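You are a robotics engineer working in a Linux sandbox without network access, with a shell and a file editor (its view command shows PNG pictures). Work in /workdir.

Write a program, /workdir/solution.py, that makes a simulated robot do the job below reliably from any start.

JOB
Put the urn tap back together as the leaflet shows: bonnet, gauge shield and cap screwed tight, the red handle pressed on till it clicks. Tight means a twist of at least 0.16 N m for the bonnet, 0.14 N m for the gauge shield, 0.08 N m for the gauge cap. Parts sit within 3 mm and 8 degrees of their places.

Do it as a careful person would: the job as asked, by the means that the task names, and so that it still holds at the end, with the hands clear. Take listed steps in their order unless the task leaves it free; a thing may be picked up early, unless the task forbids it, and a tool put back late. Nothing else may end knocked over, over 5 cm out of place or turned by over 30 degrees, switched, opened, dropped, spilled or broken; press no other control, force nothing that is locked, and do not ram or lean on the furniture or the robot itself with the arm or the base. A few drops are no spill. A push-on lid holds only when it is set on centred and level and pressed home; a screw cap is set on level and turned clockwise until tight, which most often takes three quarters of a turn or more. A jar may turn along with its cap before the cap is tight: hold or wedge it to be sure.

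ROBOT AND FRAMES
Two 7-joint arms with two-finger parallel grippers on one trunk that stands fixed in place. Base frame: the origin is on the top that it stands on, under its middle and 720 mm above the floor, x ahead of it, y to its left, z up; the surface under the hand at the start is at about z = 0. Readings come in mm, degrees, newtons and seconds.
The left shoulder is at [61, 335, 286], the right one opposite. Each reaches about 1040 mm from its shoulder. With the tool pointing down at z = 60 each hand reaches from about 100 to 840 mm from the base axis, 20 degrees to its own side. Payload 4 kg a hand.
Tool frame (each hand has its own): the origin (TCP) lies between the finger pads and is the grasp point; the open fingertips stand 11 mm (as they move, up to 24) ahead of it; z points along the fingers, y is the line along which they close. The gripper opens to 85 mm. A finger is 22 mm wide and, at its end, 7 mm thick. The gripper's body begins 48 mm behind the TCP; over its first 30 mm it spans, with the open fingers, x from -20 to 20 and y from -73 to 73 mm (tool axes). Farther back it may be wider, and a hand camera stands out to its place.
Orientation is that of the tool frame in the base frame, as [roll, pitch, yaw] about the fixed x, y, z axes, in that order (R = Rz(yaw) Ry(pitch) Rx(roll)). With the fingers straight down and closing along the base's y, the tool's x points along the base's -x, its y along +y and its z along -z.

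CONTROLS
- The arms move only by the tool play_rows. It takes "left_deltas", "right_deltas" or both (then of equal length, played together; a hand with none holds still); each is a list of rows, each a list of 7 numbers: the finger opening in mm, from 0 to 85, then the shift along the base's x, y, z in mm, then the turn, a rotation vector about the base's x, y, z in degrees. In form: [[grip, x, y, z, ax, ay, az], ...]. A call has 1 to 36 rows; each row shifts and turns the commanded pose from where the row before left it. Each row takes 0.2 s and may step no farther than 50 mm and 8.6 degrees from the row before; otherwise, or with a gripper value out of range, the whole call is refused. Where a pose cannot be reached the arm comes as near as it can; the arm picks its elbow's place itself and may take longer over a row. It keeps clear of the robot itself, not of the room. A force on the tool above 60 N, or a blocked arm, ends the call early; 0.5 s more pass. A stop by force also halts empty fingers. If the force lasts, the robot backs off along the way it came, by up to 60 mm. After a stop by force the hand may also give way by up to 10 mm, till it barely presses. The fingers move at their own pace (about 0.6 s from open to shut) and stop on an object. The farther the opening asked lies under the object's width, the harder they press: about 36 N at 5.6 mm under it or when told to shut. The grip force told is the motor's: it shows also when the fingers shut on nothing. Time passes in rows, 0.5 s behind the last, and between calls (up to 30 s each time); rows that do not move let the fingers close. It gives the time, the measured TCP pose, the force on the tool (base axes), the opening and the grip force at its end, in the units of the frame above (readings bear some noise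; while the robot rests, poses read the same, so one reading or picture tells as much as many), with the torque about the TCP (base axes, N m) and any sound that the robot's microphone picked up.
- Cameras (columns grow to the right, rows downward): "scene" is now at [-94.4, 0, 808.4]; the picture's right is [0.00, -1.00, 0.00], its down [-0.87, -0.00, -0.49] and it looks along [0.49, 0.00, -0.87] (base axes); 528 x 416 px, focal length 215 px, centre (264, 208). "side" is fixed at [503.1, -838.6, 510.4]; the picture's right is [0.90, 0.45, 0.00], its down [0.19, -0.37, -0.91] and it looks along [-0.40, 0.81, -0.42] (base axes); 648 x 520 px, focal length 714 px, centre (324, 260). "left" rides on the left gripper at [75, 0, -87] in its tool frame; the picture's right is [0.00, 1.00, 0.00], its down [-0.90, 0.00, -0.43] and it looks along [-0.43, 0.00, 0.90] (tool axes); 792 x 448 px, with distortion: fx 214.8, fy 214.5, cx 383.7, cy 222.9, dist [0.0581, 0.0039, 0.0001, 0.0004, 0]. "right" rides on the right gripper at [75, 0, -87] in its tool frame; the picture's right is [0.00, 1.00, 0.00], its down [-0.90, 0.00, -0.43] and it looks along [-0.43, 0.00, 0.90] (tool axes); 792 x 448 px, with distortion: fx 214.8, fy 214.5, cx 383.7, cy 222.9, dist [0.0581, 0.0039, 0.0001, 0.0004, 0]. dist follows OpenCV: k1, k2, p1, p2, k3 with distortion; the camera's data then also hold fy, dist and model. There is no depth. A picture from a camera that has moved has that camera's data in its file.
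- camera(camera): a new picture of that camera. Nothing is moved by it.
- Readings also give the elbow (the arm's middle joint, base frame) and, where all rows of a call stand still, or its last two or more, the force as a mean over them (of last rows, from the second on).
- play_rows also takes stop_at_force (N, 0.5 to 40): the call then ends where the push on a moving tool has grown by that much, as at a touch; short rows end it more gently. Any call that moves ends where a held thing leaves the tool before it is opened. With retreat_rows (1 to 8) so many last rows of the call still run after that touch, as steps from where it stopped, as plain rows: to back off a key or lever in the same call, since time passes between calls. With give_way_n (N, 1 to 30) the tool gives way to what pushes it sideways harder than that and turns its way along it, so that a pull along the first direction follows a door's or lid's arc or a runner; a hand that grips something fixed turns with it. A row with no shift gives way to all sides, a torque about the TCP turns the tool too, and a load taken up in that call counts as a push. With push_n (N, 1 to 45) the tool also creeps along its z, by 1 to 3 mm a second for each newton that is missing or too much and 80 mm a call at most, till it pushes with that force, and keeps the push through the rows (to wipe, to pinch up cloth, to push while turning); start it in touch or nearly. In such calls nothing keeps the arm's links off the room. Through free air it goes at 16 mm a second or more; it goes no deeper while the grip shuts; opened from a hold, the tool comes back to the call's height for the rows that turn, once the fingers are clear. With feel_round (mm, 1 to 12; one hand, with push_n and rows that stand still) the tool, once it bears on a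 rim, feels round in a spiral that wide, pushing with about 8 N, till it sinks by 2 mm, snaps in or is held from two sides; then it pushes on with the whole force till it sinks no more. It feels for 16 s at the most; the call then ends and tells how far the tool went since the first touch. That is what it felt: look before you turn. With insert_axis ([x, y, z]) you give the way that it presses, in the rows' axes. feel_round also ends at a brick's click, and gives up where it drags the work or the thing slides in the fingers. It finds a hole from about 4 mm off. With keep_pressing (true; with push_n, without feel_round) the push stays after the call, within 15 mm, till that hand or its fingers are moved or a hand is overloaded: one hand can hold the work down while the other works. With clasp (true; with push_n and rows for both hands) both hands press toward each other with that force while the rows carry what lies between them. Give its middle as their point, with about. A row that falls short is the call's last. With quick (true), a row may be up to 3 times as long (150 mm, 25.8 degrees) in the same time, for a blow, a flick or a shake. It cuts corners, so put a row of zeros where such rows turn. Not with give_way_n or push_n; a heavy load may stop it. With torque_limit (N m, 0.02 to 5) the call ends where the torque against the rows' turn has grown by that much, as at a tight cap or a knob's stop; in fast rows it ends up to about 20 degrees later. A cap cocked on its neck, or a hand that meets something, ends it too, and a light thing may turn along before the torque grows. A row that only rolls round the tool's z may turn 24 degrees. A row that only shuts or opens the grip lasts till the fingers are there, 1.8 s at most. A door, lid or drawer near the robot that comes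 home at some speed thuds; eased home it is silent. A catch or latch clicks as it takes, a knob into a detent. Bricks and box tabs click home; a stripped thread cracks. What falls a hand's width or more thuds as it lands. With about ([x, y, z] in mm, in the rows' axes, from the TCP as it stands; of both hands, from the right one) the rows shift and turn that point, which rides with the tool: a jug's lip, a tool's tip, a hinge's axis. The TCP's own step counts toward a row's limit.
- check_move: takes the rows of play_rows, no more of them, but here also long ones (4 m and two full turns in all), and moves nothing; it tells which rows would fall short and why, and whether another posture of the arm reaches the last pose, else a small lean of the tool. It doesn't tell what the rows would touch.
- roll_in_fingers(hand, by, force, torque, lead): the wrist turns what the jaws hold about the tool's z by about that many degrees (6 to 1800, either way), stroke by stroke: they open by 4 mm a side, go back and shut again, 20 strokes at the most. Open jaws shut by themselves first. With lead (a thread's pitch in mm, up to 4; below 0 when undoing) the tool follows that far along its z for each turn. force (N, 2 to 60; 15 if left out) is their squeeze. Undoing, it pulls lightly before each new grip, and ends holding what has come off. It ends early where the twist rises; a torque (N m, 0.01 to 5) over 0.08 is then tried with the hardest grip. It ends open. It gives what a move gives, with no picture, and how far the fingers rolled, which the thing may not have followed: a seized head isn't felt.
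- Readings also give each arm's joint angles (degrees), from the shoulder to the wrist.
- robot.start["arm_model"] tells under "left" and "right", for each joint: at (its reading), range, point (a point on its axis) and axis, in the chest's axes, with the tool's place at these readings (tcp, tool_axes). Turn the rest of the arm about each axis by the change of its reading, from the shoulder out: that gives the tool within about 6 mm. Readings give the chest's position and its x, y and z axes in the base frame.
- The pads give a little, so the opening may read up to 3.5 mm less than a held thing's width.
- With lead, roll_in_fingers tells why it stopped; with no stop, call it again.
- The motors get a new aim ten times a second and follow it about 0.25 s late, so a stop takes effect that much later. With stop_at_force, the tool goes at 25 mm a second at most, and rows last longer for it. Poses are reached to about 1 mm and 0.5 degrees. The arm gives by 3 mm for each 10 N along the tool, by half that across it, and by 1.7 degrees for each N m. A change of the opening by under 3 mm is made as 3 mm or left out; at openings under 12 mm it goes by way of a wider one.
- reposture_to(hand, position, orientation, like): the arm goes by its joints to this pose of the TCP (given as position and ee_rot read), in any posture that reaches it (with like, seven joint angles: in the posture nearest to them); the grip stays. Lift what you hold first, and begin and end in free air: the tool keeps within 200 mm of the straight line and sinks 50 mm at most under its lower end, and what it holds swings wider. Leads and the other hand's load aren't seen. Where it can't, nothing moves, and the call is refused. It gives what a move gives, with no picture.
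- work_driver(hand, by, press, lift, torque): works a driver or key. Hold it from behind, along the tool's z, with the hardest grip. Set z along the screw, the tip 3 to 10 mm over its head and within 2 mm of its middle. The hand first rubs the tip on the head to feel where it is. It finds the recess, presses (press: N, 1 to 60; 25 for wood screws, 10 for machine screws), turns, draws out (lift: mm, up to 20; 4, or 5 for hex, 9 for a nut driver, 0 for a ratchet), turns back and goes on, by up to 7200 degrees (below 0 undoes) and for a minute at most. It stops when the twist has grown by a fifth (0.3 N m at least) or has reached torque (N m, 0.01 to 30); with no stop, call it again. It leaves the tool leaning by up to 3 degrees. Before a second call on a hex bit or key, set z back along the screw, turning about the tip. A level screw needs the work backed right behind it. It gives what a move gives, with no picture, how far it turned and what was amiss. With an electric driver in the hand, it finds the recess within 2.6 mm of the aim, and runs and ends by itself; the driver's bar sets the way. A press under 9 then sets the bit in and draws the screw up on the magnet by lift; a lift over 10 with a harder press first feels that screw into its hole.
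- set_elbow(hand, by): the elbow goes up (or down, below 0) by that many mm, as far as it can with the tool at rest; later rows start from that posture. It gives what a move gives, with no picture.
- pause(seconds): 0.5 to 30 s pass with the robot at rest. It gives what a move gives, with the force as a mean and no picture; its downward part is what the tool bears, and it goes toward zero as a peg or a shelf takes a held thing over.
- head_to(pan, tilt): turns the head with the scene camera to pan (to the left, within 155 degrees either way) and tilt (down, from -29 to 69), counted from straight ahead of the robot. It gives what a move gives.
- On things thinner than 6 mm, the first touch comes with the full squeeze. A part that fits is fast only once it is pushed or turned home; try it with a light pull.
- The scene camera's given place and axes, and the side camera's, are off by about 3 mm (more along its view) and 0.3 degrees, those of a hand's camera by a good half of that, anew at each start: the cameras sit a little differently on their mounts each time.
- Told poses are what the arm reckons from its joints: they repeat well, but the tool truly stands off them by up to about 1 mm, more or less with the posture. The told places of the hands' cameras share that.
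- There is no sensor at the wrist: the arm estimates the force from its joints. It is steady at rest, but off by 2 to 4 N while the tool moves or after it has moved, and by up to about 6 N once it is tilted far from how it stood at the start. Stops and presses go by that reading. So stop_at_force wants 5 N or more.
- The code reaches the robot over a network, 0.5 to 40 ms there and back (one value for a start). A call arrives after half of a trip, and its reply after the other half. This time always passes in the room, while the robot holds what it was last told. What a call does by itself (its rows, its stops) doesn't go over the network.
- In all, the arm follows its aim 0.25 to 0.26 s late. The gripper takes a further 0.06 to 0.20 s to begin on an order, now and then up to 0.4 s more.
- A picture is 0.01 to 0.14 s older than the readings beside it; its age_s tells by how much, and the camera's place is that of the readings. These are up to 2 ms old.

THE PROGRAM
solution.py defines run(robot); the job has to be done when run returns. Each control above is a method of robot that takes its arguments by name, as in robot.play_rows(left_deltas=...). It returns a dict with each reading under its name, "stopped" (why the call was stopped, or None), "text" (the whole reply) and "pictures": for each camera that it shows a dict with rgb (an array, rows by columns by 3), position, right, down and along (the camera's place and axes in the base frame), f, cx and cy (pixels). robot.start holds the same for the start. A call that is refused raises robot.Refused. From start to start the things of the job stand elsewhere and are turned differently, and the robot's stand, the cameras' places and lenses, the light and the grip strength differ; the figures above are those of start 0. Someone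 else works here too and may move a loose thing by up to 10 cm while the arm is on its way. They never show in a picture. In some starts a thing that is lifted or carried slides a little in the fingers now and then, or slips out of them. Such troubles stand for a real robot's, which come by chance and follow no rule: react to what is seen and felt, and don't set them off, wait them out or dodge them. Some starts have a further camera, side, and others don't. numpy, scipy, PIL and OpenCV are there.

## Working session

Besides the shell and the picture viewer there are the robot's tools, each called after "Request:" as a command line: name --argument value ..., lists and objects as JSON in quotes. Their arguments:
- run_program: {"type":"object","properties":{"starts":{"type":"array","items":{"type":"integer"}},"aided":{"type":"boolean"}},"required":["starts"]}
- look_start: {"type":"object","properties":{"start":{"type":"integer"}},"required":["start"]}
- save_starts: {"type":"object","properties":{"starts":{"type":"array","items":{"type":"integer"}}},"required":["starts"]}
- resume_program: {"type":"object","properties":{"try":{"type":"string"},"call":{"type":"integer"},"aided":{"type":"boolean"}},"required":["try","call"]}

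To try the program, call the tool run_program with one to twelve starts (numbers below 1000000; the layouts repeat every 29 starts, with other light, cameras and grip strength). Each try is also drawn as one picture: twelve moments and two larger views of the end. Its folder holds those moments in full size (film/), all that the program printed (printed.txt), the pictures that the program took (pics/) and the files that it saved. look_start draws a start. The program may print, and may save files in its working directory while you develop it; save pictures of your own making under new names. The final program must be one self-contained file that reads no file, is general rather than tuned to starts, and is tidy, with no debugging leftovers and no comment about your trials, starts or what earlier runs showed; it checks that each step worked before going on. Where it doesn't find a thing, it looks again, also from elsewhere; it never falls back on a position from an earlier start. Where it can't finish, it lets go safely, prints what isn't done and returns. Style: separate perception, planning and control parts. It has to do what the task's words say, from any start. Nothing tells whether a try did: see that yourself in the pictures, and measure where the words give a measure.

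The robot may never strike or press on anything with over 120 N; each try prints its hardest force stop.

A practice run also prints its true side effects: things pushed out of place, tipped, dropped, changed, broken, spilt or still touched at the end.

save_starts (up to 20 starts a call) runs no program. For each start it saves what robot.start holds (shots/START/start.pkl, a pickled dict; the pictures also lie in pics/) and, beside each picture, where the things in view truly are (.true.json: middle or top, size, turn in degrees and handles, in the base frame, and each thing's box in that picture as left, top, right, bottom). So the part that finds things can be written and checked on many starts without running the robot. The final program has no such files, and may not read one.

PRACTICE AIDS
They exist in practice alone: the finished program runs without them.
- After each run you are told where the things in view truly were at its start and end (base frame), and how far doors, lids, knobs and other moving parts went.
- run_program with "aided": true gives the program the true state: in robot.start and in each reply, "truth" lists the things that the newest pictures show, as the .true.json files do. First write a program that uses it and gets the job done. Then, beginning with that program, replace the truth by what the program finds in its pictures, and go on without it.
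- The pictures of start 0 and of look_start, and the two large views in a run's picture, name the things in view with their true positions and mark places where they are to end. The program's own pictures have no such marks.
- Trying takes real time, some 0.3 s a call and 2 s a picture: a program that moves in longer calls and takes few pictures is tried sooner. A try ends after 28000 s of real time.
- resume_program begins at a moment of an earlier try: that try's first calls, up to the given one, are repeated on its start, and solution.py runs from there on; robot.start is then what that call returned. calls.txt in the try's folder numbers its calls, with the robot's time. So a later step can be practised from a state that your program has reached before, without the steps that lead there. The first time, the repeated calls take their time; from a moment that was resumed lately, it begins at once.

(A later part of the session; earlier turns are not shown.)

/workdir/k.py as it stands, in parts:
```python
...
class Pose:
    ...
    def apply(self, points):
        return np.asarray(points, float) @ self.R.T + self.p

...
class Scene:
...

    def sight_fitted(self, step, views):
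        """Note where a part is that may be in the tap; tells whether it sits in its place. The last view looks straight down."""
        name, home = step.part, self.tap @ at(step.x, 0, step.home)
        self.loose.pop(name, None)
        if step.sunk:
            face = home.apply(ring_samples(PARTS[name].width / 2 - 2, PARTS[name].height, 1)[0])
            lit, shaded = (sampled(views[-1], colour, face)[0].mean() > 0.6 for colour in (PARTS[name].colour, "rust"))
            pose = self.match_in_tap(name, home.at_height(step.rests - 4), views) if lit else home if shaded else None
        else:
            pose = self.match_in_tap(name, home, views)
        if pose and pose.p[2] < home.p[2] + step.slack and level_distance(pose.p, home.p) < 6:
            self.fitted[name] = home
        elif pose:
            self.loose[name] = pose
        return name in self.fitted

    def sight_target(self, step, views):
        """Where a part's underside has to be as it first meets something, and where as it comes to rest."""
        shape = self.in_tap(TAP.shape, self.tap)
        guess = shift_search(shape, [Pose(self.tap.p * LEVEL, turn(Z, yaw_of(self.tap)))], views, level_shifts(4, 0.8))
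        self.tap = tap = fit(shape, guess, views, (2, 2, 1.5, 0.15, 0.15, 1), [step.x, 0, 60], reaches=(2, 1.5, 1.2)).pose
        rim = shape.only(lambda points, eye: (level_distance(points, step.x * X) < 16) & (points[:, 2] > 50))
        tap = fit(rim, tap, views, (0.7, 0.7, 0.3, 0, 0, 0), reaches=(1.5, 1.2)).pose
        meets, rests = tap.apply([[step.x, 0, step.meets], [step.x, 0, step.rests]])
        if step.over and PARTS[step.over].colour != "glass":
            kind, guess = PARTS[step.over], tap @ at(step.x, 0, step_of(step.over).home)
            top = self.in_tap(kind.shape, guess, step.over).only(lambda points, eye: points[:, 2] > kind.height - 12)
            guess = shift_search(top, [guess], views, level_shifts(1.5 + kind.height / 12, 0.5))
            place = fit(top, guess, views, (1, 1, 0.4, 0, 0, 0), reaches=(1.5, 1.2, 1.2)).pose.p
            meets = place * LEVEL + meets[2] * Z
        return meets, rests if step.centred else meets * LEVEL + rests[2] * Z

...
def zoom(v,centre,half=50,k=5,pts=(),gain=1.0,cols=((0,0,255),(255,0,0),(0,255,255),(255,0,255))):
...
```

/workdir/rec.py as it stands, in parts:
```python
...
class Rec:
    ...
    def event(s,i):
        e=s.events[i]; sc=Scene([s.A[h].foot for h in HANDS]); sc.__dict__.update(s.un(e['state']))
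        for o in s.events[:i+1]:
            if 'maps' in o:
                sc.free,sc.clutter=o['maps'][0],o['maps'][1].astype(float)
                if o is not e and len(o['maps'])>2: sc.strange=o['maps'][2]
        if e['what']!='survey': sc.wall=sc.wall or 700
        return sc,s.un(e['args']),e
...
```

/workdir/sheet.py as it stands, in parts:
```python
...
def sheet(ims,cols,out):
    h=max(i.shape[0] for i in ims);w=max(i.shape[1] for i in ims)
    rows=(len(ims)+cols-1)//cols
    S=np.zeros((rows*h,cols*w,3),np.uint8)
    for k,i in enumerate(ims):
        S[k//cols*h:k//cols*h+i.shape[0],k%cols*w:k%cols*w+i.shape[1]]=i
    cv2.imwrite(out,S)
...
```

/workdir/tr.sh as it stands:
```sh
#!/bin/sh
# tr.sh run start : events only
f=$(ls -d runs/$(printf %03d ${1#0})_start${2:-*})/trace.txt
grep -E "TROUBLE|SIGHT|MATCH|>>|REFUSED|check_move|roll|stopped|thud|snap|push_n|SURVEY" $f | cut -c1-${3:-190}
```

Request:
run_program --starts '[54,56,57,60,66,67,68,69,70,71,72,74]'

```text
start 54: the program ran to its end; ended at 1142 s after 631 calls; force stops 0; side effects: none; picture: runs/059_start54/film.png
truly, at the start (base frame, mm): seat cup middle [148.0, -108.0, 11.0], turned 139.0 degrees; valve stem middle [372.0, 216.0, 26.0], turned -170.0 degrees; valve spring middle [87.0, -64.0, 8.0], turned 99.0 degrees; gauge seal middle [388.0, -356.0, 4.0], turned -162.0 degrees; sight tube middle [229.0, 73.0, 54.0], turned -106.0 degrees; bonnet middle [121.0, 166.0, 21.0], turned -19.0 degrees; tap handle middle [204.0, 206.0, 9.0], turned 131.0 degrees; gauge shield middle [42.0, 212.0, 14.0], turned 35.0 degrees; gauge cap middle [99.0, -168.0, 8.0], turned -90.0 degrees; leaflet middle [453.0, -59.0, 133.0], turned -91.0 degrees; spacer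 bush middle [336.0, -403.0, 8.0], turned -91.0 degrees; wash jet middle [268.0, -410.0, 17.0], turned -91.0 degrees; draining block middle [236.0, 97.0, 9.0], turned -106.0 degrees; wash jet middle [223.0, -409.0, 17.0], turned -91.0 degrees; wash jet middle [267.0, -454.0, 17.0], turned -91.0 degrees; thrust washer middle [335.0, -468.0, 3.0], turned -91.0 degrees
truly, at the end (base frame, mm): seat cup middle [230.0, -12.0, 69.0], turned 107.0 degrees; valve stem middle [230.0, -12.0, 92.0], turned 145.0 degrees; valve spring middle [229.0, -12.0, 92.0], turned 81.0 degrees; gauge seal middle [230.0, -79.0, 70.0], turned -116.0 degrees; sight tube middle [229.0, -80.0, 124.0], turned -107.0 degrees; bonnet middle [230.0, -11.0, 85.0], turned -71.0 degrees; tap handle middle [230.0, -12.0, 132.0], turned -91.0 degrees; gauge shield middle [229.0, -79.0, 130.0], turned -4.0 degrees; gauge cap middle [229.0, -79.0, 180.0], turned -103.0 degrees; leaflet middle [506.0, -710.0, 133.0], turned -91.0 degrees; wash arm middle [280.0, -707.0, 13.0], turned -91.0 degrees; rinse arm middle [352.0, -708.0, 10.0], turned -91.0 degrees; folded blue t-shirt middle [160.0, 542.0, 31.0], turned -89.0 degrees; folded blue t-shirt middle [161.0, 534.0, 10.0], turned -92.0 degrees; wash jet middle [267.0, -454.0, 17.0], turned -91.0 degrees; thrust washer middle [335.0, -468.0, 3.0], turned -91.0 degrees
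calls 631 t 1142.3 cpu 95

start 56: the program ran to its end; ended at 1368 s after 720 calls; force stops 0; side effects: none; picture: runs/059_start56/film.png
truly, at the start (base frame, mm): seat cup middle [83.0, -217.0, 11.0], turned -13.0 degrees; valve stem middle [198.0, 184.0, 26.0], turned 14.0 degrees; valve spring middle [197.0, -146.0, 8.0], turned 160.0 degrees; gauge seal middle [100.0, 6.0, 4.0], turned -39.0 degrees; sight tube middle [241.0, 224.0, 54.0], turned -79.0 degrees; bonnet middle [146.0, -71.0, 21.0], turned 52.0 degrees; tap handle middle [34.0, 142.0, 9.0], turned 9.0 degrees; gauge shield middle [352.0, 313.0, 14.0], turned -47.0 degrees; gauge cap middle [147.0, 86.0, 8.0], turned -41.0 degrees; leaflet middle [453.0, 12.0, 133.0], turned -91.0 degrees; draining block middle [236.0, 248.0, 9.0], turned -79.0 degrees; spacer bush middle [336.0, -332.0, 8.0], turned -91.0 degrees; wash jet middle [267.0, -339.0, 17.0], turned -91.0 degrees; wash jet middle [222.0, -339.0, 17.0], turned -91.0 degrees
truly, at the end (base frame, mm): seat cup middle [229.0, 60.0, 69.0], turned -76.0 degrees; valve stem middle [230.0, 60.0, 92.0], turned 31.0 degrees; valve spring middle [229.0, 60.0, 92.0], turned 165.0 degrees; gauge seal middle [229.0, -9.0, 70.0], turned 132.0 degrees; sight tube middle [230.0, -10.0, 124.0], turned -98.0 degrees; bonnet middle [230.0, 59.0, 85.0], turned 109.0 degrees; tap handle middle [230.0, 60.0, 132.0], turned 89.0 degrees; gauge shield middle [229.0, -9.0, 130.0], turned 11.0 degrees; gauge cap middle [229.0, -9.0, 180.0], turned -92.0 degrees; leaflet middle [506.0, -639.0, 133.0], turned -91.0 degrees; wash arm middle [280.0, -636.0, 13.0], turned -91.0 degrees; rinse arm middle [352.0, -637.0, 10.0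], turned -91.0 degrees; folded blue t-shirt middle [160.0, 613.0, 31.0], turned -89.0 degrees; folded blue t-shirt middle [161.0, 604.0, 10.0], turned -92.0 degrees; clean-out stopper middle [260.0, -933.0, 17.0], turned -91.0 degrees; nozzle block middle [216.0, -911.0, 8.0], turned -91.0 degrees
valve stem: it has slipped out of the fingers
gauge cap: it has slid in the fingers
calls 720 t 1368.3 cpu 143

start 57: the program ran to its end; ended at 1242 s after 647 calls; force stops 0; side effects: none; picture: runs/059_start57/film.png
truly, at the start (base frame, mm): seat cup middle [140.0, -121.0, 11.0], turned -159.0 degrees; valve stem middle [198.0, 305.0, 26.0], turned -138.0 degrees; valve spring middle [103.0, -27.0, 8.0], turned -2.0 degrees; gauge seal middle [186.0, -204.0, 4.0], turned -51.0 degrees; sight tube middle [291.0, 192.0, 54.0], turned -79.0 degrees; bonnet middle [335.0, 359.0, 21.0], turned -36.0 degrees; tap handle middle [55.0, 160.0, 9.0], turned 167.0 degrees; gauge shield middle [138.0, 84.0, 14.0], turned 150.0 degrees; gauge cap middle [278.0, -190.0, 8.0], turned -141.0 degrees; leaflet middle [453.0, 12.0, 133.0], turned -91.0 degrees; spacer bush middle [336.0, -332.0, 8.0], turned -91.0 degrees; thrust washer middle [335.0, -397.0, 3.0], turned -91.0 degrees; wash jet middle [267.0, -339.0, 17.0], turned -91.0 degrees; wash jet middle [267.0, -383.0, 17.0], turned -91.0 degrees; wash jet middle [222.0, -339.0, 17.0], turned -91.0 degrees; draining block middle [287.0, 217.0, 9.0], turned -79.0 degrees
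truly, at the end (base frame, mm): seat cup middle [230.0, 59.0, 69.0], turned -132.0 degrees; valve stem middle [230.0, 59.0, 92.0], turned -136.0 degrees; valve spring middle [229.0, 60.0, 92.0], turned 13.0 degrees; gauge seal middle [229.0, -9.0, 70.0], turned -30.0 degrees; sight tube middle [229.0, -9.0, 124.0], turned -80.0 degrees; bonnet middle [230.0, 59.0, 85.0], turned -155.0 degrees; tap handle middle [230.0, 59.0, 132.0], turned 89.0 degrees; gauge shield middle [229.0, -9.0, 130.0], turned 149.0 degrees; gauge cap middle [229.0, -9.0, 180.0], turned -154.0 degrees; leaflet middle [506.0, -639.0, 133.0], turned -91.0 degrees; wash arm middle [280.0, -636.0, 13.0], turned -91.0 degrees; rinse arm middle [352.0, -637.0, 10.0], turned -91.0 degrees; folded blue t-shirt middle [160.0, 613.0, 31.0], turned -89.0 degrees; folded blue t-shirt middle [161.0, 604.0, 10.0], turned -92.0 degrees; clean-out stopper middle [260.0, -933.0, 17.0], turned -91.0 degrees; nozzle block middle [216.0, -911.0, 8.0], turned -91.0 degrees
valve stem: it has slid in the fingers
calls 647 t 1241.9 cpu 104

start 60: the program ran to its end; ended at 1157 s after 610 calls; force stops 0; side effects: none; picture: runs/059_start60/film.png
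truly, at the start (base frame, mm): seat cup middle [215.0, -286.0, 11.0], turned -13.0 degrees; valve stem middle [50.0, 244.0, 26.0], turned 76.0 degrees; valve spring middle [46.0, -108.0, 8.0], turned 123.0 degrees; gauge seal middle [229.0, -237.0, 4.0], turned 96.0 degrees; sight tube middle [199.0, 159.0, 54.0], turned -61.0 degrees; bonnet middle [96.0, -35.0, 21.0], turned 92.0 degrees; tap handle middle [137.0, 74.0, 9.0], turned 117.0 degrees; gauge shield middle [263.0, 309.0, 14.0], turned -37.0 degrees; gauge cap middle [120.0, -195.0, 8.0], turned 96.0 degrees; leaflet middle [454.0, -76.0, 133.0], turned -92.0 degrees; leaflet middle [506.0, -710.0, 133.0], turned -91.0 degrees; thrust washer middle [335.0, -468.0, 3.0], turned -91.0 degrees; spacer bush middle [336.0, -403.0, 8.0], turned -91.0 degrees; wash jet middle [267.0, -454.0, 17.0], turned -91.0 degrees; wash jet middle [268.0, -410.0, 17.0], turned -91.0 degrees; rinse arm middle [352.0, -708.0, 10.0], turned -91.0 degrees
truly, at the end (base frame, mm): seat cup middle [231.0, -12.0, 69.0], turned 13.0 degrees; valve stem middle [231.0, -11.0, 92.0], turned 88.0 degrees; valve spring middle [231.0, -10.0, 92.0], turned 163.0 degrees; gauge seal middle [230.0, -79.0, 70.0], turned 117.0 degrees; sight tube middle [230.0, -79.0, 124.0], turned -76.0 degrees; bonnet middle [230.0, -11.0, 85.0], turned 1.0 degrees; tap handle middle [231.0, -11.0, 132.0], turned 90.0 degrees; gauge shield middle [229.0, -79.0, 130.0], turned 22.0 degrees; gauge cap middle [229.0, -79.0, 180.0], turned 80.0 degrees; leaflet middle [506.0, -710.0, 133.0], turned -91.0 degrees; wash arm middle [280.0, -707.0, 13.0], turned -91.0 degrees; rinse arm middle [352.0, -708.0, 10.0], turned -91.0 degrees; folded blue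 t-shirt middle [160.0, 542.0, 31.0], turned -89.0 degrees; folded blue t-shirt middle [161.0, 534.0, 10.0], turned -92.0 degrees; wash jet middle [267.0, -454.0, 17.0], turned -91.0 degrees; thrust washer middle [335.0, -468.0, 3.0], turned -91.0 degrees
bonnet: the hand does not reach its place
calls 610 t 1157.2 cpu 99

start 66: the program ran to its end; ended at 1122 s after 578 calls; force stops 0; side effects: none; picture: runs/059_start66/film.png
truly, at the start (base frame, mm): seat cup middle [362.0, -236.0, 11.0], turned 43.0 degrees; valve stem middle [83.0, 130.0, 26.0], turned 34.0 degrees; valve spring middle [175.0, 0.0, 8.0], turned 9.0 degrees; gauge seal middle [258.0, -68.0, 4.0], turned 37.0 degrees; sight tube middle [290.0, 200.0, 54.0], turned -111.0 degrees; bonnet middle [152.0, 246.0, 21.0], turned 136.0 degrees; tap handle middle [121.0, 83.0, 9.0], turned -94.0 degrees; gauge shield middle [265.0, 358.0, 14.0], turned -165.0 degrees; gauge cap middle [267.0, -149.0, 8.0], turned -145.0 degrees; leaflet middle [489.0, 47.0, 133.0], turned -91.0 degrees; spacer bush middle [371.0, -297.0, 8.0], turned -91.0 degrees; wash jet middle [303.0, -304.0, 17.0], turned -91.0 degrees; wash jet middle [258.0, -303.0, 17.0], turned -91.0 degrees; wash jet middle [302.0, -348.0, 17.0], turned -91.0 degrees; thrust washer middle [370.0, -362.0, 3.0], turned -91.0 degrees; draining block middle [299.0, 224.0, 9.0], turned -111.0 degrees
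truly, at the end (base frame, mm): seat cup middle [265.0, 94.0, 69.0], turned 29.0 degrees; valve stem middle [265.0, 94.0, 92.0], turned 3.0 degrees; valve spring middle [265.0, 95.0, 92.0], turned -6.0 degrees; gauge seal middle [265.0, 27.0, 70.0], turned 101.0 degrees; sight tube middle [265.0, 26.0, 124.0], turned -127.0 degrees; bonnet middle [266.0, 95.0, 85.0], turned 172.0 degrees; tap handle middle [265.0, 94.0, 132.0], turned 89.0 degrees; gauge shield middle [265.0, 27.0, 130.0], turned 127.0 degrees; gauge cap middle [265.0, 27.0, 180.0], turned -129.0 degrees; folded blue t-shirt middle [195.0, 648.0, 31.0], turned -89.0 degrees; wash arm middle [315.0, -601.0, 13.0], turned -91.0 degrees; folded blue t-shirt middle [196.0, 640.0, 10.0], turned -92.0 degrees; rinse arm middle [387.0, -602.0, 10.0], turned -91.0 degrees; leaflet middle [541.0, -604.0, 133.0], turned -91.0 degrees; nozzle block middle [251.0, -875.0, 8.0], turned -91.0 degrees; clean-out stopper middle [296.0, -898.0, 17.0], turned -91.0 degrees
calls 578 t 1122.2 cpu 95

start 67: the program ran to its end; ended at 1260 s after 644 calls; force stops 0; side effects: none; picture: runs/059_start67/film.png
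truly, at the start (base frame, mm): seat cup middle [36.0, -74.0, 11.0], turned -20.0 degrees; valve stem middle [345.0, 351.0, 26.0], turned -81.0 degrees; valve spring middle [124.0, -24.0, 8.0], turned -24.0 degrees; gauge seal middle [154.0, -163.0, 4.0], turned 172.0 degrees; sight tube middle [236.0, 254.0, 54.0], turned -101.0 degrees; bonnet middle [68.0, 83.0, 21.0], turned 2.0 degrees; tap handle middle [252.0, 424.0, 9.0], turned 62.0 degrees; gauge shield middle [136.0, 202.0, 14.0], turned 81.0 degrees; gauge cap middle [72.0, -200.0, 8.0], turned -164.0 degrees; leaflet middle [453.0, 82.0, 133.0], turned -91.0 degrees; spacer bush middle [336.0, -261.0, 8.0], turned -91.0 degrees; wash jet middle [267.0, -268.0, 17.0], turned -91.0 degrees; draining block middle [240.0, 278.0, 9.0], turned -101.0 degrees; wash jet middle [222.0, -268.0, 17.0], turned -91.0 degrees
truly, at the end (base frame, mm): seat cup middle [229.0, 130.0, 69.0], turned -6.0 degrees; valve stem middle [229.0, 130.0, 92.0], turned -70.0 degrees; valve spring middle [231.0, 129.0, 92.0], turned -38.0 degrees; gauge seal middle [230.0, 62.0, 70.0], turned -148.0 degrees; sight tube middle [230.0, 63.0, 124.0], turned -100.0 degrees; bonnet middle [230.0, 130.0, 85.0], turned 46.0 degrees; tap handle middle [229.0, 130.0, 132.0], turned -90.0 degrees; gauge shield middle [229.0, 62.0, 130.0], turned -15.0 degrees; gauge cap middle [229.0, 62.0, 180.0], turned 168.0 degrees; folded blue t-shirt middle [160.0, 684.0, 31.0], turned -89.0 degrees; leaflet middle [506.0, -568.0, 133.0], turned -91.0 degrees; wash arm middle [280.0, -566.0, 13.0], turned -91.0 degrees; rinse arm middle [352.0, -566.0, 10.0], turned -91.0 degrees; folded blue t-shirt middle [161.0, 675.0, 10.0], turned -92.0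 degrees; clean-out stopper middle [260.0, -862.0, 17.0], turned -91.0 degrees; nozzle block middle [216.0, -840.0, 8.0], turned -91.0 degrees
calls 644 t 1260.3 cpu 110

start 68: the program ran to its end; ended at 1537 s after 809 calls; force stops 0; side effects: none; picture: runs/059_start68/film.png
truly, at the start (base frame, mm): seat cup middle [135.0, -163.0, 11.0], turned -109.0 degrees; valve stem middle [216.0, 188.0, 7.0], turned 56.0 degrees; valve spring middle [327.0, -353.0, 8.0], turned 127.0 degrees; gauge seal middle [240.0, -297.0, 4.0], turned -110.0 degrees; sight tube middle [286.0, 128.0, 54.0], turned -88.0 degrees; bonnet middle [134.0, 135.0, 21.0], turned 118.0 degrees; tap handle middle [33.0, 154.0, 9.0], turned -143.0 degrees; gauge shield middle [121.0, 20.0, 14.0], turned 133.0 degrees; gauge cap middle [198.0, -183.0, 8.0], turned 4.0 degrees; leaflet middle [453.0, -72.0, 133.0], turned -90.0 degrees; spacer bush middle [335.0, -403.0, 8.0], turned -91.0 degrees; wash jet middle [267.0, -410.0, 17.0], turned -91.0 degrees; thrust washer middle [335.0, -468.0, 3.0], turned -91.0 degrees; wash jet middle [267.0, -454.0, 17.0], turned -91.0 degrees; wash jet middle [222.0, -409.0, 17.0], turned -91.0 degrees; wash jet middle [222.0, -453.0, 17.0], turned -91.0 degrees
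truly, at the end (base frame, mm): seat cup middle [231.0, -11.0, 69.0], turned -65.0 degrees; valve stem middle [230.0, -11.0, 92.0], turned 11.0 degrees; valve spring middle [230.0, -11.0, 92.0], turned -104.0 degrees; gauge seal middle [229.0, -80.0, 70.0], turned -91.0 degrees; sight tube middle [229.0, -79.0, 124.0], turned -89.0 degrees; bonnet middle [230.0, -12.0, 85.0], turned 90.0 degrees; tap handle middle [230.0, -11.0, 132.0], turned -90.0 degrees; gauge shield middle [229.0, -80.0, 130.0], turned 57.0 degrees; gauge cap middle [229.0, -80.0, 180.0], turned 49.0 degrees; leaflet middle [505.0, -710.0, 133.0], turned -91.0 degrees; wash arm middle [280.0, -707.0, 13.0], turned -91.0 degrees; rinse arm middle [352.0, -708.0, 10.0], turned -91.0 degrees; folded blue t-shirt middle [160.0, 542.0, 31.0], turned -89.0 degrees; folded blue t-shirt middle [161.0, 534.0, 10.0], turned -92.0 degrees; wash jet middle [267.0, -454.0, 17.0], turned -91.0 degrees; thrust washer middle [335.0, -468.0, 3.0], turned -91.0 degrees
valve spring: it does not sit in its place
tap handle: it has slipped out of the fingers
calls 809 t 1537.3 cpu 143

start 69: the program ran to its end; ended at 1331 s after 720 calls; force stops 0; side effects: none; picture: runs/059_start69/film.png
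truly, at the start (base frame, mm): seat cup middle [97.0, 53.0, 11.0], turned -41.0 degrees; valve stem middle [61.0, 158.0, 26.0], turned -12.0 degrees; valve spring middle [91.0, -112.0, 8.0], turned 96.0 degrees; gauge seal middle [283.0, -262.0, 4.0], turned -175.0 degrees; sight tube middle [263.0, 167.0, 54.0], turned -103.0 degrees; bonnet middle [166.0, 139.0, 21.0], turned -40.0 degrees; tap handle middle [340.0, 274.0, 9.0], turned 117.0 degrees; gauge shield middle [194.0, 323.0, 14.0], turned -137.0 degrees; gauge cap middle [254.0, -174.0, 8.0], turned -128.0 degrees; leaflet middle [446.0, 1.0, 133.0], turned -93.0 degrees; spacer bush middle [336.0, -332.0, 8.0], turned -91.0 degrees; draining block middle [269.0, 191.0, 9.0], turned -103.0 degrees; wash jet middle [267.0, -339.0, 17.0], turned -91.0 degrees; wash jet middle [222.0, -339.0, 17.0], turned -91.0 degrees; thrust washer middle [335.0, -397.0, 3.0], turned -91.0 degrees; wash jet middle [267.0, -383.0, 17.0], turned -91.0 degrees
truly, at the end (base frame, mm): seat cup middle [231.0, 60.0, 69.0], turned -34.0 degrees; valve stem middle [230.0, 60.0, 92.0], turned -42.0 degrees; valve spring middle [230.0, 60.0, 92.0], turned 127.0 degrees; gauge seal middle [230.0, -9.0, 70.0], turned -114.0 degrees; sight tube middle [229.0, -9.0, 124.0], turned -109.0 degrees; bonnet middle [230.0, 59.0, 85.0], turned -56.0 degrees; tap handle middle [230.0, 60.0, 132.0], turned -91.0 degrees; gauge shield middle [229.0, -9.0, 130.0], turned -124.0 degrees; gauge cap middle [229.0, -9.0, 180.0], turned -91.0 degrees; leaflet middle [506.0, -639.0, 133.0], turned -91.0 degrees; wash arm middle [280.0, -636.0, 13.0], turned -91.0 degrees; rinse arm middle [352.0, -637.0, 10.0], turned -91.0 degrees; folded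 blue t-shirt middle [160.0, 613.0, 31.0], turned -89.0 degrees; folded blue t-shirt middle [161.0, 604.0, 10.0], turned -92.0 degrees; clean-out stopper middle [260.0, -933.0, 17.0], turned -91.0 degrees; nozzle block middle [216.0, -911.0, 8.0], turned -91.0 degrees
seat cup: it has slipped out of the fingers
gauge shield: it has slipped out of the fingers
calls 720 t 1330.5 cpu 136

start 70: the program ran to its end; ended at 1153 s after 626 calls; force stops 0; side effects: none; picture: runs/059_start70/film.png
truly, at the start (base frame, mm): seat cup middle [138.0, -130.0, 11.0], turned -77.0 degrees; valve stem middle [356.0, 449.0, 26.0], turned -38.0 degrees; valve spring middle [287.0, -160.0, 8.0], turned 149.0 degrees; gauge seal middle [219.0, 185.0, 4.0], turned -39.0 degrees; sight tube middle [250.0, 269.0, 54.0], turned -75.0 degrees; bonnet middle [109.0, 3.0, 21.0], turned -168.0 degrees; tap handle middle [160.0, 375.0, 9.0], turned 63.0 degrees; gauge shield middle [380.0, 340.0, 14.0], turned -60.0 degrees; gauge cap middle [315.0, -198.0, 8.0], turned 146.0 degrees; leaflet middle [478.0, 21.0, 133.0], turned -90.0 degrees; draining block middle [244.0, 293.0, 9.0], turned -75.0 degrees; wash jet middle [303.0, -304.0, 17.0], turned -91.0 degrees; spacer bush middle [371.0, -297.0, 8.0], turned -91.0 degrees; wash jet middle [258.0, -303.0, 17.0], turned -91.0 degrees; wash jet middle [213.0, -303.0, 17.0], turned -91.0 degrees; wash jet middle [302.0, -348.0, 17.0], turned -91.0 degrees
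truly, at the end (base frame, mm): seat cup middle [265.0, 95.0, 69.0], turned -48.0 degrees; valve stem middle [265.0, 95.0, 92.0], turned -98.0 degrees; valve spring middle [265.0, 95.0, 92.0], turned 150.0 degrees; gauge seal middle [264.0, 27.0, 70.0], turned -115.0 degrees; sight tube middle [266.0, 27.0, 124.0], turned -91.0 degrees; bonnet middle [266.0, 95.0, 85.0], turned -142.0 degrees; tap handle middle [265.0, 95.0, 132.0], turned -90.0 degrees; gauge shield middle [265.0, 27.0, 130.0], turned 71.0 degrees; gauge cap middle [265.0, 27.0, 180.0], turned 115.0 degrees; folded blue t-shirt middle [196.0, 648.0, 31.0], turned -89.0 degrees; wash arm middle [315.0, -601.0, 13.0], turned -91.0 degrees; folded blue t-shirt middle [197.0, 640.0, 10.0], turned -92.0 degrees; rinse arm middle [387.0, -602.0, 10.0], turned -91.0 degrees; leaflet middle [541.0, -604.0, 133.0], turned -91.0 degrees; nozzle block middle [251.0, -875.0, 8.0], turned -91.0 degrees; clean-out stopper middle [295.0, -898.0, 17.0], turned -91.0 degrees
calls 626 t 1153.2 cpu 97

start 71: the program ran to its end; ended at 1192 s after 621 calls; force stops 0; side effects: none; picture: runs/059_start71/film.png
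truly, at the start (base frame, mm): seat cup middle [186.0, 52.0, 11.0], turned 18.0 degrees; valve stem middle [165.0, 129.0, 26.0], turned 152.0 degrees; valve spring middle [25.0, -151.0, 8.0], turned -156.0 degrees; gauge seal middle [135.0, -121.0, 4.0], turned -29.0 degrees; sight tube middle [268.0, 138.0, 54.0], turned -123.0 degrees; bonnet middle [116.0, -1.0, 21.0], turned -62.0 degrees; tap handle middle [100.0, -85.0, 9.0], turned 87.0 degrees; gauge shield middle [153.0, 237.0, 14.0], turned -72.0 degrees; gauge cap middle [206.0, -258.0, 8.0], turned -126.0 degrees; leaflet middle [453.0, -59.0, 133.0], turned -91.0 degrees; spacer bush middle [336.0, -403.0, 8.0], turned -91.0 degrees; wash jet middle [268.0, -410.0, 17.0], turned -91.0 degrees; wash jet middle [223.0, -409.0, 17.0], turned -91.0 degrees; wash jet middle [267.0, -454.0, 17.0], turned -91.0 degrees; wash jet middle [222.0, -453.0, 17.0], turned -91.0 degrees; thrust washer middle [335.0, -468.0, 3.0], turned -91.0 degrees
truly, at the end (base frame, mm): seat cup middle [230.0, -12.0, 69.0], turned -14.0 degrees; valve stem middle [230.0, -12.0, 92.0], turned 152.0 degrees; valve spring middle [230.0, -11.0, 92.0], turned -110.0 degrees; gauge seal middle [230.0, -79.0, 70.0], turned -35.0 degrees; sight tube middle [229.0, -80.0, 124.0], turned -124.0 degrees; bonnet middle [230.0, -11.0, 85.0], turned -107.0 degrees; tap handle middle [230.0, -12.0, 132.0], turned 89.0 degrees; gauge shield middle [229.0, -79.0, 130.0], turned -49.0 degrees; gauge cap middle [229.0, -79.0, 180.0], turned -107.0 degrees; leaflet middle [506.0, -710.0, 133.0], turned -91.0 degrees; wash arm middle [280.0, -707.0, 13.0], turned -91.0 degrees; rinse arm middle [352.0, -708.0, 10.0], turned -91.0 degrees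; folded blue t-shirt middle [160.0, 542.0, 31.0], turned -89.0 degrees; folded blue t-shirt middle [161.0, 534.0, 10.0], turned -92.0 degrees; wash jet middle [267.0, -454.0, 17.0], turned -91.0 degrees; thrust washer middle [335.0, -468.0, 3.0], turned -91.0 degrees
bonnet: it has slid in the fingers
calls 621 t 1192.2 cpu 100

start 72: the program ran to its end; ended at 1229 s after 606 calls; force stops 0; side effects: none; picture: runs/059_start72/film.png
truly, at the start (base frame, mm): seat cup middle [182.0, -235.0, 11.0], turned 41.0 degrees; valve stem middle [437.0, 236.0, 26.0], turned 137.0 degrees; valve spring middle [213.0, -293.0, 8.0], turned 91.0 degrees; gauge seal middle [288.0, -327.0, 4.0], turned 72.0 degrees; sight tube middle [290.0, 125.0, 54.0], turned -79.0 degrees; bonnet middle [246.0, 276.0, 21.0], turned -94.0 degrees; tap handle middle [111.0, -56.0, 9.0], turned 151.0 degrees; gauge shield middle [97.0, 89.0, 14.0], turned -171.0 degrees; gauge cap middle [144.0, -289.0, 8.0], turned -53.0 degrees; leaflet middle [445.0, -82.0, 133.0], turned -97.0 degrees; thrust washer middle [335.0, -468.0, 3.0], turned -91.0 degrees; wash jet middle [267.0, -454.0, 17.0], turned -91.0 degrees; spacer bush middle [336.0, -403.0, 8.0], turned -91.0 degrees; wash jet middle [268.0, -410.0, 17.0], turned -91.0 degrees; leaflet middle [506.0, -710.0, 133.0], turned -91.0 degrees; wash jet middle [222.0, -453.0, 17.0], turned -91.0 degrees
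truly, at the end (base frame, mm): seat cup middle [230.0, -11.0, 69.0], turned 71.0 degrees; valve stem middle [230.0, -11.0, 92.0], turned 92.0 degrees; gauge seal middle [229.0, -79.0, 70.0], turned 123.0 degrees; sight tube middle [230.0, -80.0, 124.0], turned -79.0 degrees; bonnet middle [230.0, -11.0, 85.0], turned -107.0 degrees; tap handle middle [230.0, -11.0, 132.0], turned 89.0 degrees; gauge shield middle [229.0, -79.0, 130.0], turned 138.0 degrees; gauge cap middle [229.0, -79.0, 180.0], turned 52.0 degrees; leaflet middle [506.0, -710.0, 133.0], turned -91.0 degrees; wash arm middle [280.0, -707.0, 13.0], turned -91.0 degrees; rinse arm middle [352.0, -708.0, 10.0], turned -91.0 degrees; folded blue t-shirt middle [160.0, 542.0, 31.0], turned -89.0 degrees; folded blue t-shirt middle [161.0, 534.0, 10.0], turned -92.0 degrees; wash jet middle [267.0, -454.0, 17.0], turned -91.0 degrees; thrust washer middle [335.0, -468.0, 3.0], turned -91.0 degrees; wash jet middle [222.0, -453.0, 17.0], turned -91.0 degrees
calls 606 t 1228.5 cpu 106

start 74: the program ran to its end; ended at 1164 s after 645 calls; force stops 0; side effects: none; picture: runs/059_start74/film.png
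truly, at the start (base frame, mm): seat cup middle [183.0, -184.0, 11.0], turned 89.0 degrees; valve stem middle [125.0, 64.0, 26.0], turned -142.0 degrees; valve spring middle [153.0, -124.0, 8.0], turned -86.0 degrees; gauge seal middle [246.0, 130.0, 4.0], turned 135.0 degrees; sight tube middle [316.0, 149.0, 54.0], turned -79.0 degrees; bonnet middle [368.0, 301.0, 21.0], turned 81.0 degrees; tap handle middle [190.0, 293.0, 9.0], turned 72.0 degrees; gauge shield middle [104.0, 175.0, 14.0], turned -144.0 degrees; gauge cap middle [157.0, -254.0, 8.0], turned -60.0 degrees; leaflet middle [489.0, -26.0, 133.0], turned -90.0 degrees; spacer bush middle [371.0, -367.0, 8.0], turned -91.0 degrees; wash jet middle [303.0, -375.0, 17.0], turned -91.0 degrees; thrust washer middle [370.0, -432.0, 3.0], turned -91.0 degrees; wash jet middle [302.0, -419.0, 17.0], turned -91.0 degrees; draining block middle [311.0, 173.0, 9.0], turned -79.0 degrees; wash jet middle [258.0, -374.0, 17.0], turned -91.0 degrees
truly, at the end (base frame, mm): seat cup middle [265.0, 25.0, 69.0], turned 119.0 degrees; valve stem middle [265.0, 25.0, 92.0], turned -155.0 degrees; valve spring middle [266.0, 25.0, 92.0], turned -73.0 degrees; gauge seal middle [264.0, -44.0, 70.0], turned 132.0 degrees; sight tube middle [265.0, -45.0, 124.0], turned -80.0 degrees; bonnet middle [266.0, 24.0, 85.0], turned 5.0 degrees; tap handle middle [265.0, 25.0, 132.0], turned -90.0 degrees; gauge shield middle [265.0, -44.0, 130.0], turned 31.0 degrees; gauge cap middle [265.0, -44.0, 180.0], turned 15.0 degrees; wash arm middle [315.0, -672.0, 13.0], turned -91.0 degrees; folded blue t-shirt middle [195.0, 578.0, 31.0], turned -89.0 degrees; rinse arm middle [387.0, -673.0, 10.0], turned -91.0 degrees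; leaflet middle [541.0, -674.0, 133.0], turned -91.0 degrees; folded blue t-shirt middle [196.0, 569.0, 10.0], turned -92.0 degrees; wash jet middle [302.0, -419.0, 17.0], turned -91.0 degrees; wash jet middle [257.0, -418.0, 17.0], turned -91.0 degrees
tap handle: it has slid in the fingers
calls 645 t 1163.6 cpu 100
```

```bash
cd /workdir; sh tr.sh 59 72 200 | grep -v check_move | sed -n '/=== spring/,/=== handle/p' | tail -28; echo; sh tr.sh 59 60 220 | sed -n '/=== bonnet/,/=== handle/p' | head -24; echo; sh tr.sh 59 68 200 | grep -v check_move | sed -n '/=== spring/,/=== bonnet/p' | head -40
cat > t131.py <<'E'
from rec import *
R=Rec(59,72); ims=[]
for i,e in enumerate(R.events):
    if e['what'] in('sight_fitted','sight_target') and e['args'][0][1] in ('spring','bonnet'):
        sc,args,e=R.event(i)
        for v in args[1]:
            im=zoom(v,sc.tap.apply([0,0,90]),50,3.5); cv2.putText(im,'%s %s'%(e['what'],e['args'][0][1]),(2,14),0,0.5,(0,0,255),1); ims.append(im)
sheet(ims,4,'v/a.png')
E
python t131.py
```

```text
142  208.2 E18 SIGHT_LOAD 0.1s spring slid False 0.50 0.40 held [ 0.4 -0.  28.5] ax [ -0.1   0.  -57.3] | [229.6 -10.1 154.1] tilt 0 yaw 29
142  208.2 E19 SIGHT_TARGET 0.3s meets [230.3 -11.1 118. ] rests [230.3 -11.1  85. ] tap [229.9 -10.8   0. ]
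160  224.8 E20 SIGHT_LOAD 0.1s spring slid False 0.48 0.60 held [ 0.4 -0.  28.5] ax [ -0.1   0.  -57.3] | [230.2 -10.5  92.7] tilt 0 yaw 29
162  227.4 >> inspect 
167  231.1 MATCH score 0.53 col 0.26 off [ 1.2 -1.5  5.7] | [231.2 -12.4  96.8] tilt 1 yaw -91
167  231.1 E21 SIGHT_FITTED 0.2s spring False | [231.2 -12.4  96.8] tilt 1 yaw -91
172  237.4 MATCH score 0.54 col 0.27 off [ 2.6 -1.3  1.3] | [232.6 -12.   92.3] tilt 1 yaw -91
172  237.4 E22 SIGHT_FITTED 0.2s spring True | [230.  -10.8  91. ] tilt 0 yaw -91
172  237.4 >> assemble =================== bonnet
181  264.7 >> take right cost 1.2 lean 0
182  264.7 E23 SIGHT 0.4s bonnet [247.1 275.4  20.4] tilt 0 yaw 0
184  267.1 E24 SIGHT 1.1s bonnet [247.3 275.4  20.6] tilt 0 yaw 0
194  284.0 >> lower 
195  284.0 E25 SIGHT_LOAD 0.2s bonnet slid False 0.82 0.82 held [ 0.9  0.  30. ] ax [ -0.2  -0.  -57.3] | [191.3 -75.6 166.4] tilt 0 yaw -16
197  286.2 E26 SIGHT_LOAD 0.2s bonnet slid False 0.77 0.77 held [ 0.9  0.  30. ] ax [ -0.2  -0.  -57.3] | [229.8 -10.6 166.6] tilt 0 yaw -16
197  286.2 E27 SIGHT_TARGET 0.3s meets [231.6 -12.1  80.5] rests [230.7 -12.   69.5] tap [230.8 -12.   -0.1]
208  298.4 r play (2, array([ 0. ,  0. , -5.9])) {'stop_at_force': 6.0} -> [230.7 -11.8 100.8] F [0.7 1.3 1.2] w 39.5 30.0 q [48, 27, -18, 119, 14, 37, -16] stopped in row 2 (right hand): the force on
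209  315.6 r play (3, array([0., 0., 0.])) {'push_n': 10, 'feel_round': 3} -> [230.3 -12.8 100.5] F [ 1.2 -1.2  7. ] w 39.5 30.4 q [47, 26, -19, 120, 14, 34, -15]   
210  316.6 r play (1, array([ 0.,  0., -3.])) {'stop_at_force': 6.0} -> [230.3 -12.8 100.5] F [0.1 0.1 0.5] w 39.5 30.4 q [47, 26, -19, 120, 14, 34, -15] stopped in row 1 (right hand): the force on th
211  316.6 E28 SIGHT_LOAD 0.2s bonnet slid False 0.73 0.77 held [ 0.9  0.  30. ] ax [ -0.2  -0.  -57.3] | [230.8 -11.9  91.2] tilt 2 yaw -15
212  352.2 r roll  {'by': 400, 'force': 30, 'torque': 0.3, 'lead': 2} -> [230.5 -11.9  98.6] F [1.1 1.2 1.6] w 59.7 0.1 q [62, 25, 1, 120, -1, 34, -40]   400.0
213  387.5 r roll  {'by': 400, 'force': 30, 'torque': 0.3, 'lead': 2} -> [231.  -12.   96.4] F [-1.6  0.5 -0.1] w 58.9 0.1 q [71, 25, 12, 121, -10, 34, -71]   400.0
214  417.6 r roll  {'by': 400, 'force': 30, 'torque': 0.3, 'lead': 2} -> [230.5 -11.7  95.6] F [-0.9  0.4 -0.6] w 58.9 0.0 q [79, 26, 23, 122, -18, 34, -107] the twist at the wrist rose to the torque 
215  429.5 r roll  {'by': 400, 'force': 30, 'torque': 0.3, 'lead': 2} -> [230.7 -12.1  95.7] F [-1.8  1.   0.7] w 58.9 0.1 q [79, 26, 23, 122, -18, 34, -106] the twist at the wrist rose to the torque 
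216  431.4 >> inspect 
223  436.8 MATCH score 0.78 col 0.77 off [-0.1  0.6 -2. ] | [230.6 -11.2  83. ] tilt 0 yaw -91
223  436.8 E29 SIGHT_FITTED 0.2s bonnet True | [230.8 -12.   85. ] tilt 0 yaw -91
223  436.8 >> assemble =================== handle

221  303.2 >> assemble =================== bonnet
229  325.7 >> take right cost 4.0 lean 0
230  325.7 E26 SIGHT 0.3s bonnet [ 97.1 -35.9  20.4] tilt 0 yaw 0
232  328.0 E27 SIGHT 0.0s bonnet [ 97.1 -35.9  20.4] tilt 0 yaw 0
238  336.7 !! TROUBLE in assemble the hand does not reach its place
238  336.7 >> recover 
239  348.4 >> set_down 
240  348.4 E28 SIGHT_LOAD 0.2s bonnet slid False 0.84 0.84 held [ 0.  -0.  30.3] ax [  0.3   0.  -57.3] | [ 96.1 -36.3 115. ] tilt 0 yaw -0
244  354.9 E29 SIGHT_LOAD 0.2s bonnet slid False 0.89 0.89 held [ 0.  -0.  30.3] ax [  0.3   0.  -57.3] | [289.9  99.5  55.1] tilt 0 yaw -120
248  360.5 >> assemble =================== bonnet
252  364.7 >> take right cost 0.5 lean 0
253  364.7 E30 SIGHT 0.3s bonnet [289.9  99.8  20.6] tilt 0 yaw -120
255  367.0 E31 SIGHT 0.9s bonnet [289.9  99.8  20.4] tilt 0 yaw -120
265  382.0 >> lower 
266  382.0 E32 SIGHT_LOAD 0.2s bonnet slid False 0.80 0.81 held [ 0.7 -0.  30.1] ax [  0.2   0.  -57.3] | [191.2 -76.  166.7] tilt 0 yaw -91
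268  384.1 E33 SIGHT_LOAD 0.2s bonnet slid False 0.79 0.80 held [ 0.7 -0.  30.1] ax [  0.2   0.  -57.3] | [229.5 -11.  167.3] tilt 0 yaw -91
268  384.1 E34 SIGHT_TARGET 0.3s meets [231.4 -12.7  80.2] rests [230.5 -12.8  69.2] tap [230.6 -12.9  -0.4]
286  401.2 r play (2, array([ 0. ,  0. , -5.7])) {'stop_at_force': 6.0} -> [229.9 -13.2 101. ] F [ 0.4 -0.1 -1.4] w 40.8 37.7 q [52, 26, -12, 120, 9, 35, -12] stopped in row 2 (right hand): the force on the tool changed 
287  418.3 r play (3, array([0., 0., 0.])) {'push_n': 10, 'feel_round': 3} -> [229.5 -13.2 100. ] F [11.7 -2.   5.6] w 40.8 37.8 q [53, 25, -12, 120, 10, 34, -14]   
288  419.3 r play (1, array([ 0. ,  0. , -2.8])) {'stop_at_force': 6.0} -> [229.5 -13.3 100. ] F [ 1.  -0.6 -1.8] w 40.8 37.6 q [53, 25, -12, 121, 10, 34, -14] stopped in row 1 (right hand): the force on the tool changed
289  419.3 E35 SIGHT_LOAD 0.2s bonnet slid False 0.68 0.68 held [ 0.7 -0.  30.1] ax [  0.2   0.  -57.3] | [230.  -12.5  90.7] tilt 1 yaw -92
290  453.7 r roll  {'by': 400, 'force': 30, 'torque': 0.3, 'lead': 2} -> [230.4 -12.4  98.5] F [ 0.7  0.5 -1. ] w 60.8 0.1 q [60, 25, -2, 121, 2, 32, -45]   400.0
291  489.3 r roll  {'by': 400, 'force': 30, 'torque': 0.3, 'lead': 2} -> [229.7 -12.3  96.8] F [ 0.8 -0.1 -1.5] w 60.8 0.1 q [71, 25, 13, 122, -11, 33, -73]   400.0
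292  519.7 r roll  {'by': 400, 'force': 30, 'torque': 0.3, 'lead': 2} -> [229.9 -12.   95.3] F [ 0.8 -1.2 -1.3] w 60.8 0.0 q [81, 26, 26, 123, -21, 34, -114] the twist at the wrist rose to the torque asked for  271.0

160  246.8 >> assemble =================== spring
165  257.4 >> take right cost 1.7 lean 0
166  257.4 E19 SIGHT 0.2s spring [ 326.1 -353.2    8.3] tilt 0 yaw 0
168  259.6 E20 SIGHT 0.9s spring [ 326.1 -353.2    8.5] tilt 0 yaw 0
178  277.3 >> lower 
179  277.3 E21 SIGHT_LOAD 0.1s spring slid False 0.46 0.47 held [ 0.2  0.  28.3] ax [ -0.2  -0.  -57.3] | [191.6 -77.3 153.8] tilt 0 yaw 149
181  279.3 E22 SIGHT_LOAD 0.1s spring slid False 0.50 0.48 held [ 0.2  0.  28.3] ax [ -0.2  -0.  -57.3] | [230.2 -12.5 153.5] tilt 0 yaw 149
181  279.3 E23 SIGHT_TARGET 0.3s meets [232.  -12.9 117.5] rests [232.  -12.9  84.5] tap [230.3 -13.1  -0.5]
206  300.8 E24 SIGHT_LOAD 0.1s spring slid False 0.49 0.64 held [ 0.2  0.  28.3] ax [ -0.2  -0.  -57.3] | [231.7 -13.3  92.2] tilt 0 yaw 149
208  303.4 >> inspect 
214  307.7 MATCH score 0.42 col 0.24 off [2.  1.8 6.2] | [232.3 -11.3  96.7] tilt 0 yaw -91
214  307.7 E25 SIGHT_FITTED 0.2s spring False | [232.3 -11.3  96.7] tilt 0 yaw -91
219  313.9 MATCH score 0.50 col 0.35 off [ 3.  -0.   5.9] | [233.2 -13.   96.4] tilt 0 yaw -91
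219  313.9 E26 SIGHT_FITTED 0.2s spring False | [233.2 -13.   96.4] tilt 0 yaw -91
219  313.9 !! TROUBLE in assemble it does not sit in its place
219  313.9 >> recover 
220  314.9 >> assemble =================== spring
220  314.9 >> take_back 
235  351.9 >> set_down 
236  351.9 E27 SIGHT_LOAD 0.1s spring slid False 0.52 0.67 held [-0.2  0.  29.1] ax [ -0.1  -0.  -57.3] | [233.  -13.3 141.2] tilt 0 yaw -91
241  357.7 E28 SIGHT_LOAD 0.1s spring slid False 0.62 0.61 held [-0.2  0.  29.1] ax [ -0.1  -0.  -57.3] | [200.8 100.1  43.3] tilt 0 yaw -61
243  360.5 l play (7, array([  0. ,   0. , -20.3])) {'stop_at_force': 6.0} -> [200.5  99.7  34.4] F [1.2 0.7 0.7] w 14.9 22.2 q [47, 31, -15, 138, 33, 14, -62] stopped in row 7 (left hand): the force 
253  386.8 >> take right cost 0.9 lean 0
254  386.8 E29 SIGHT 0.3s spring [199.9  99.8   8.1] tilt 0 yaw -61
256  389.1 E30 SIGHT 0.9s spring [199.9  99.8   8.1] tilt 0 yaw -61
266  404.5 >> lower 
267  404.5 E31 SIGHT_LOAD 0.1s spring slid False 0.52 0.49 held [ 0.1  0.  27.9] ax [ -0.2  -0.  -57.3] | [191.8 -77.8 153.5] tilt 0 yaw -121
269  406.6 E32 SIGHT_LOAD 0.1s spring slid False 0.55 0.52 held [ 0.1  0.  27.9] ax [ -0.2  -0.  -57.3] | [229.9 -13.1 153. ] tilt 0 yaw -121
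269  406.6 E33 SIGHT_TARGET 0.3s meets [231.4 -13.1 117.7] rests [231.4 -13.1  84.7] tap [230.2 -13.1  -0.3]
287  422.8 E34 SIGHT_LOAD 0.1s spring slid False 0.48 0.47 held [ 0.1  0.  27.9] ax [ -0.2  -0.  -57.3] | [230.9 -13.1  93.1] tilt 0 yaw -121
289  425.4 >> inspect 
295  429.8 MATCH score 0.54 col 0.22 off [ 0.1 -0.5  0.2] | [230.1 -13.5  90.9] tilt 1 yaw -91
295  429.8 E35 SIGHT_FITTED 0.2s spring True | [230.1 -13.1  90.7] tilt 0 yaw -91
295  429.8 >> assemble =================== bonnet
```

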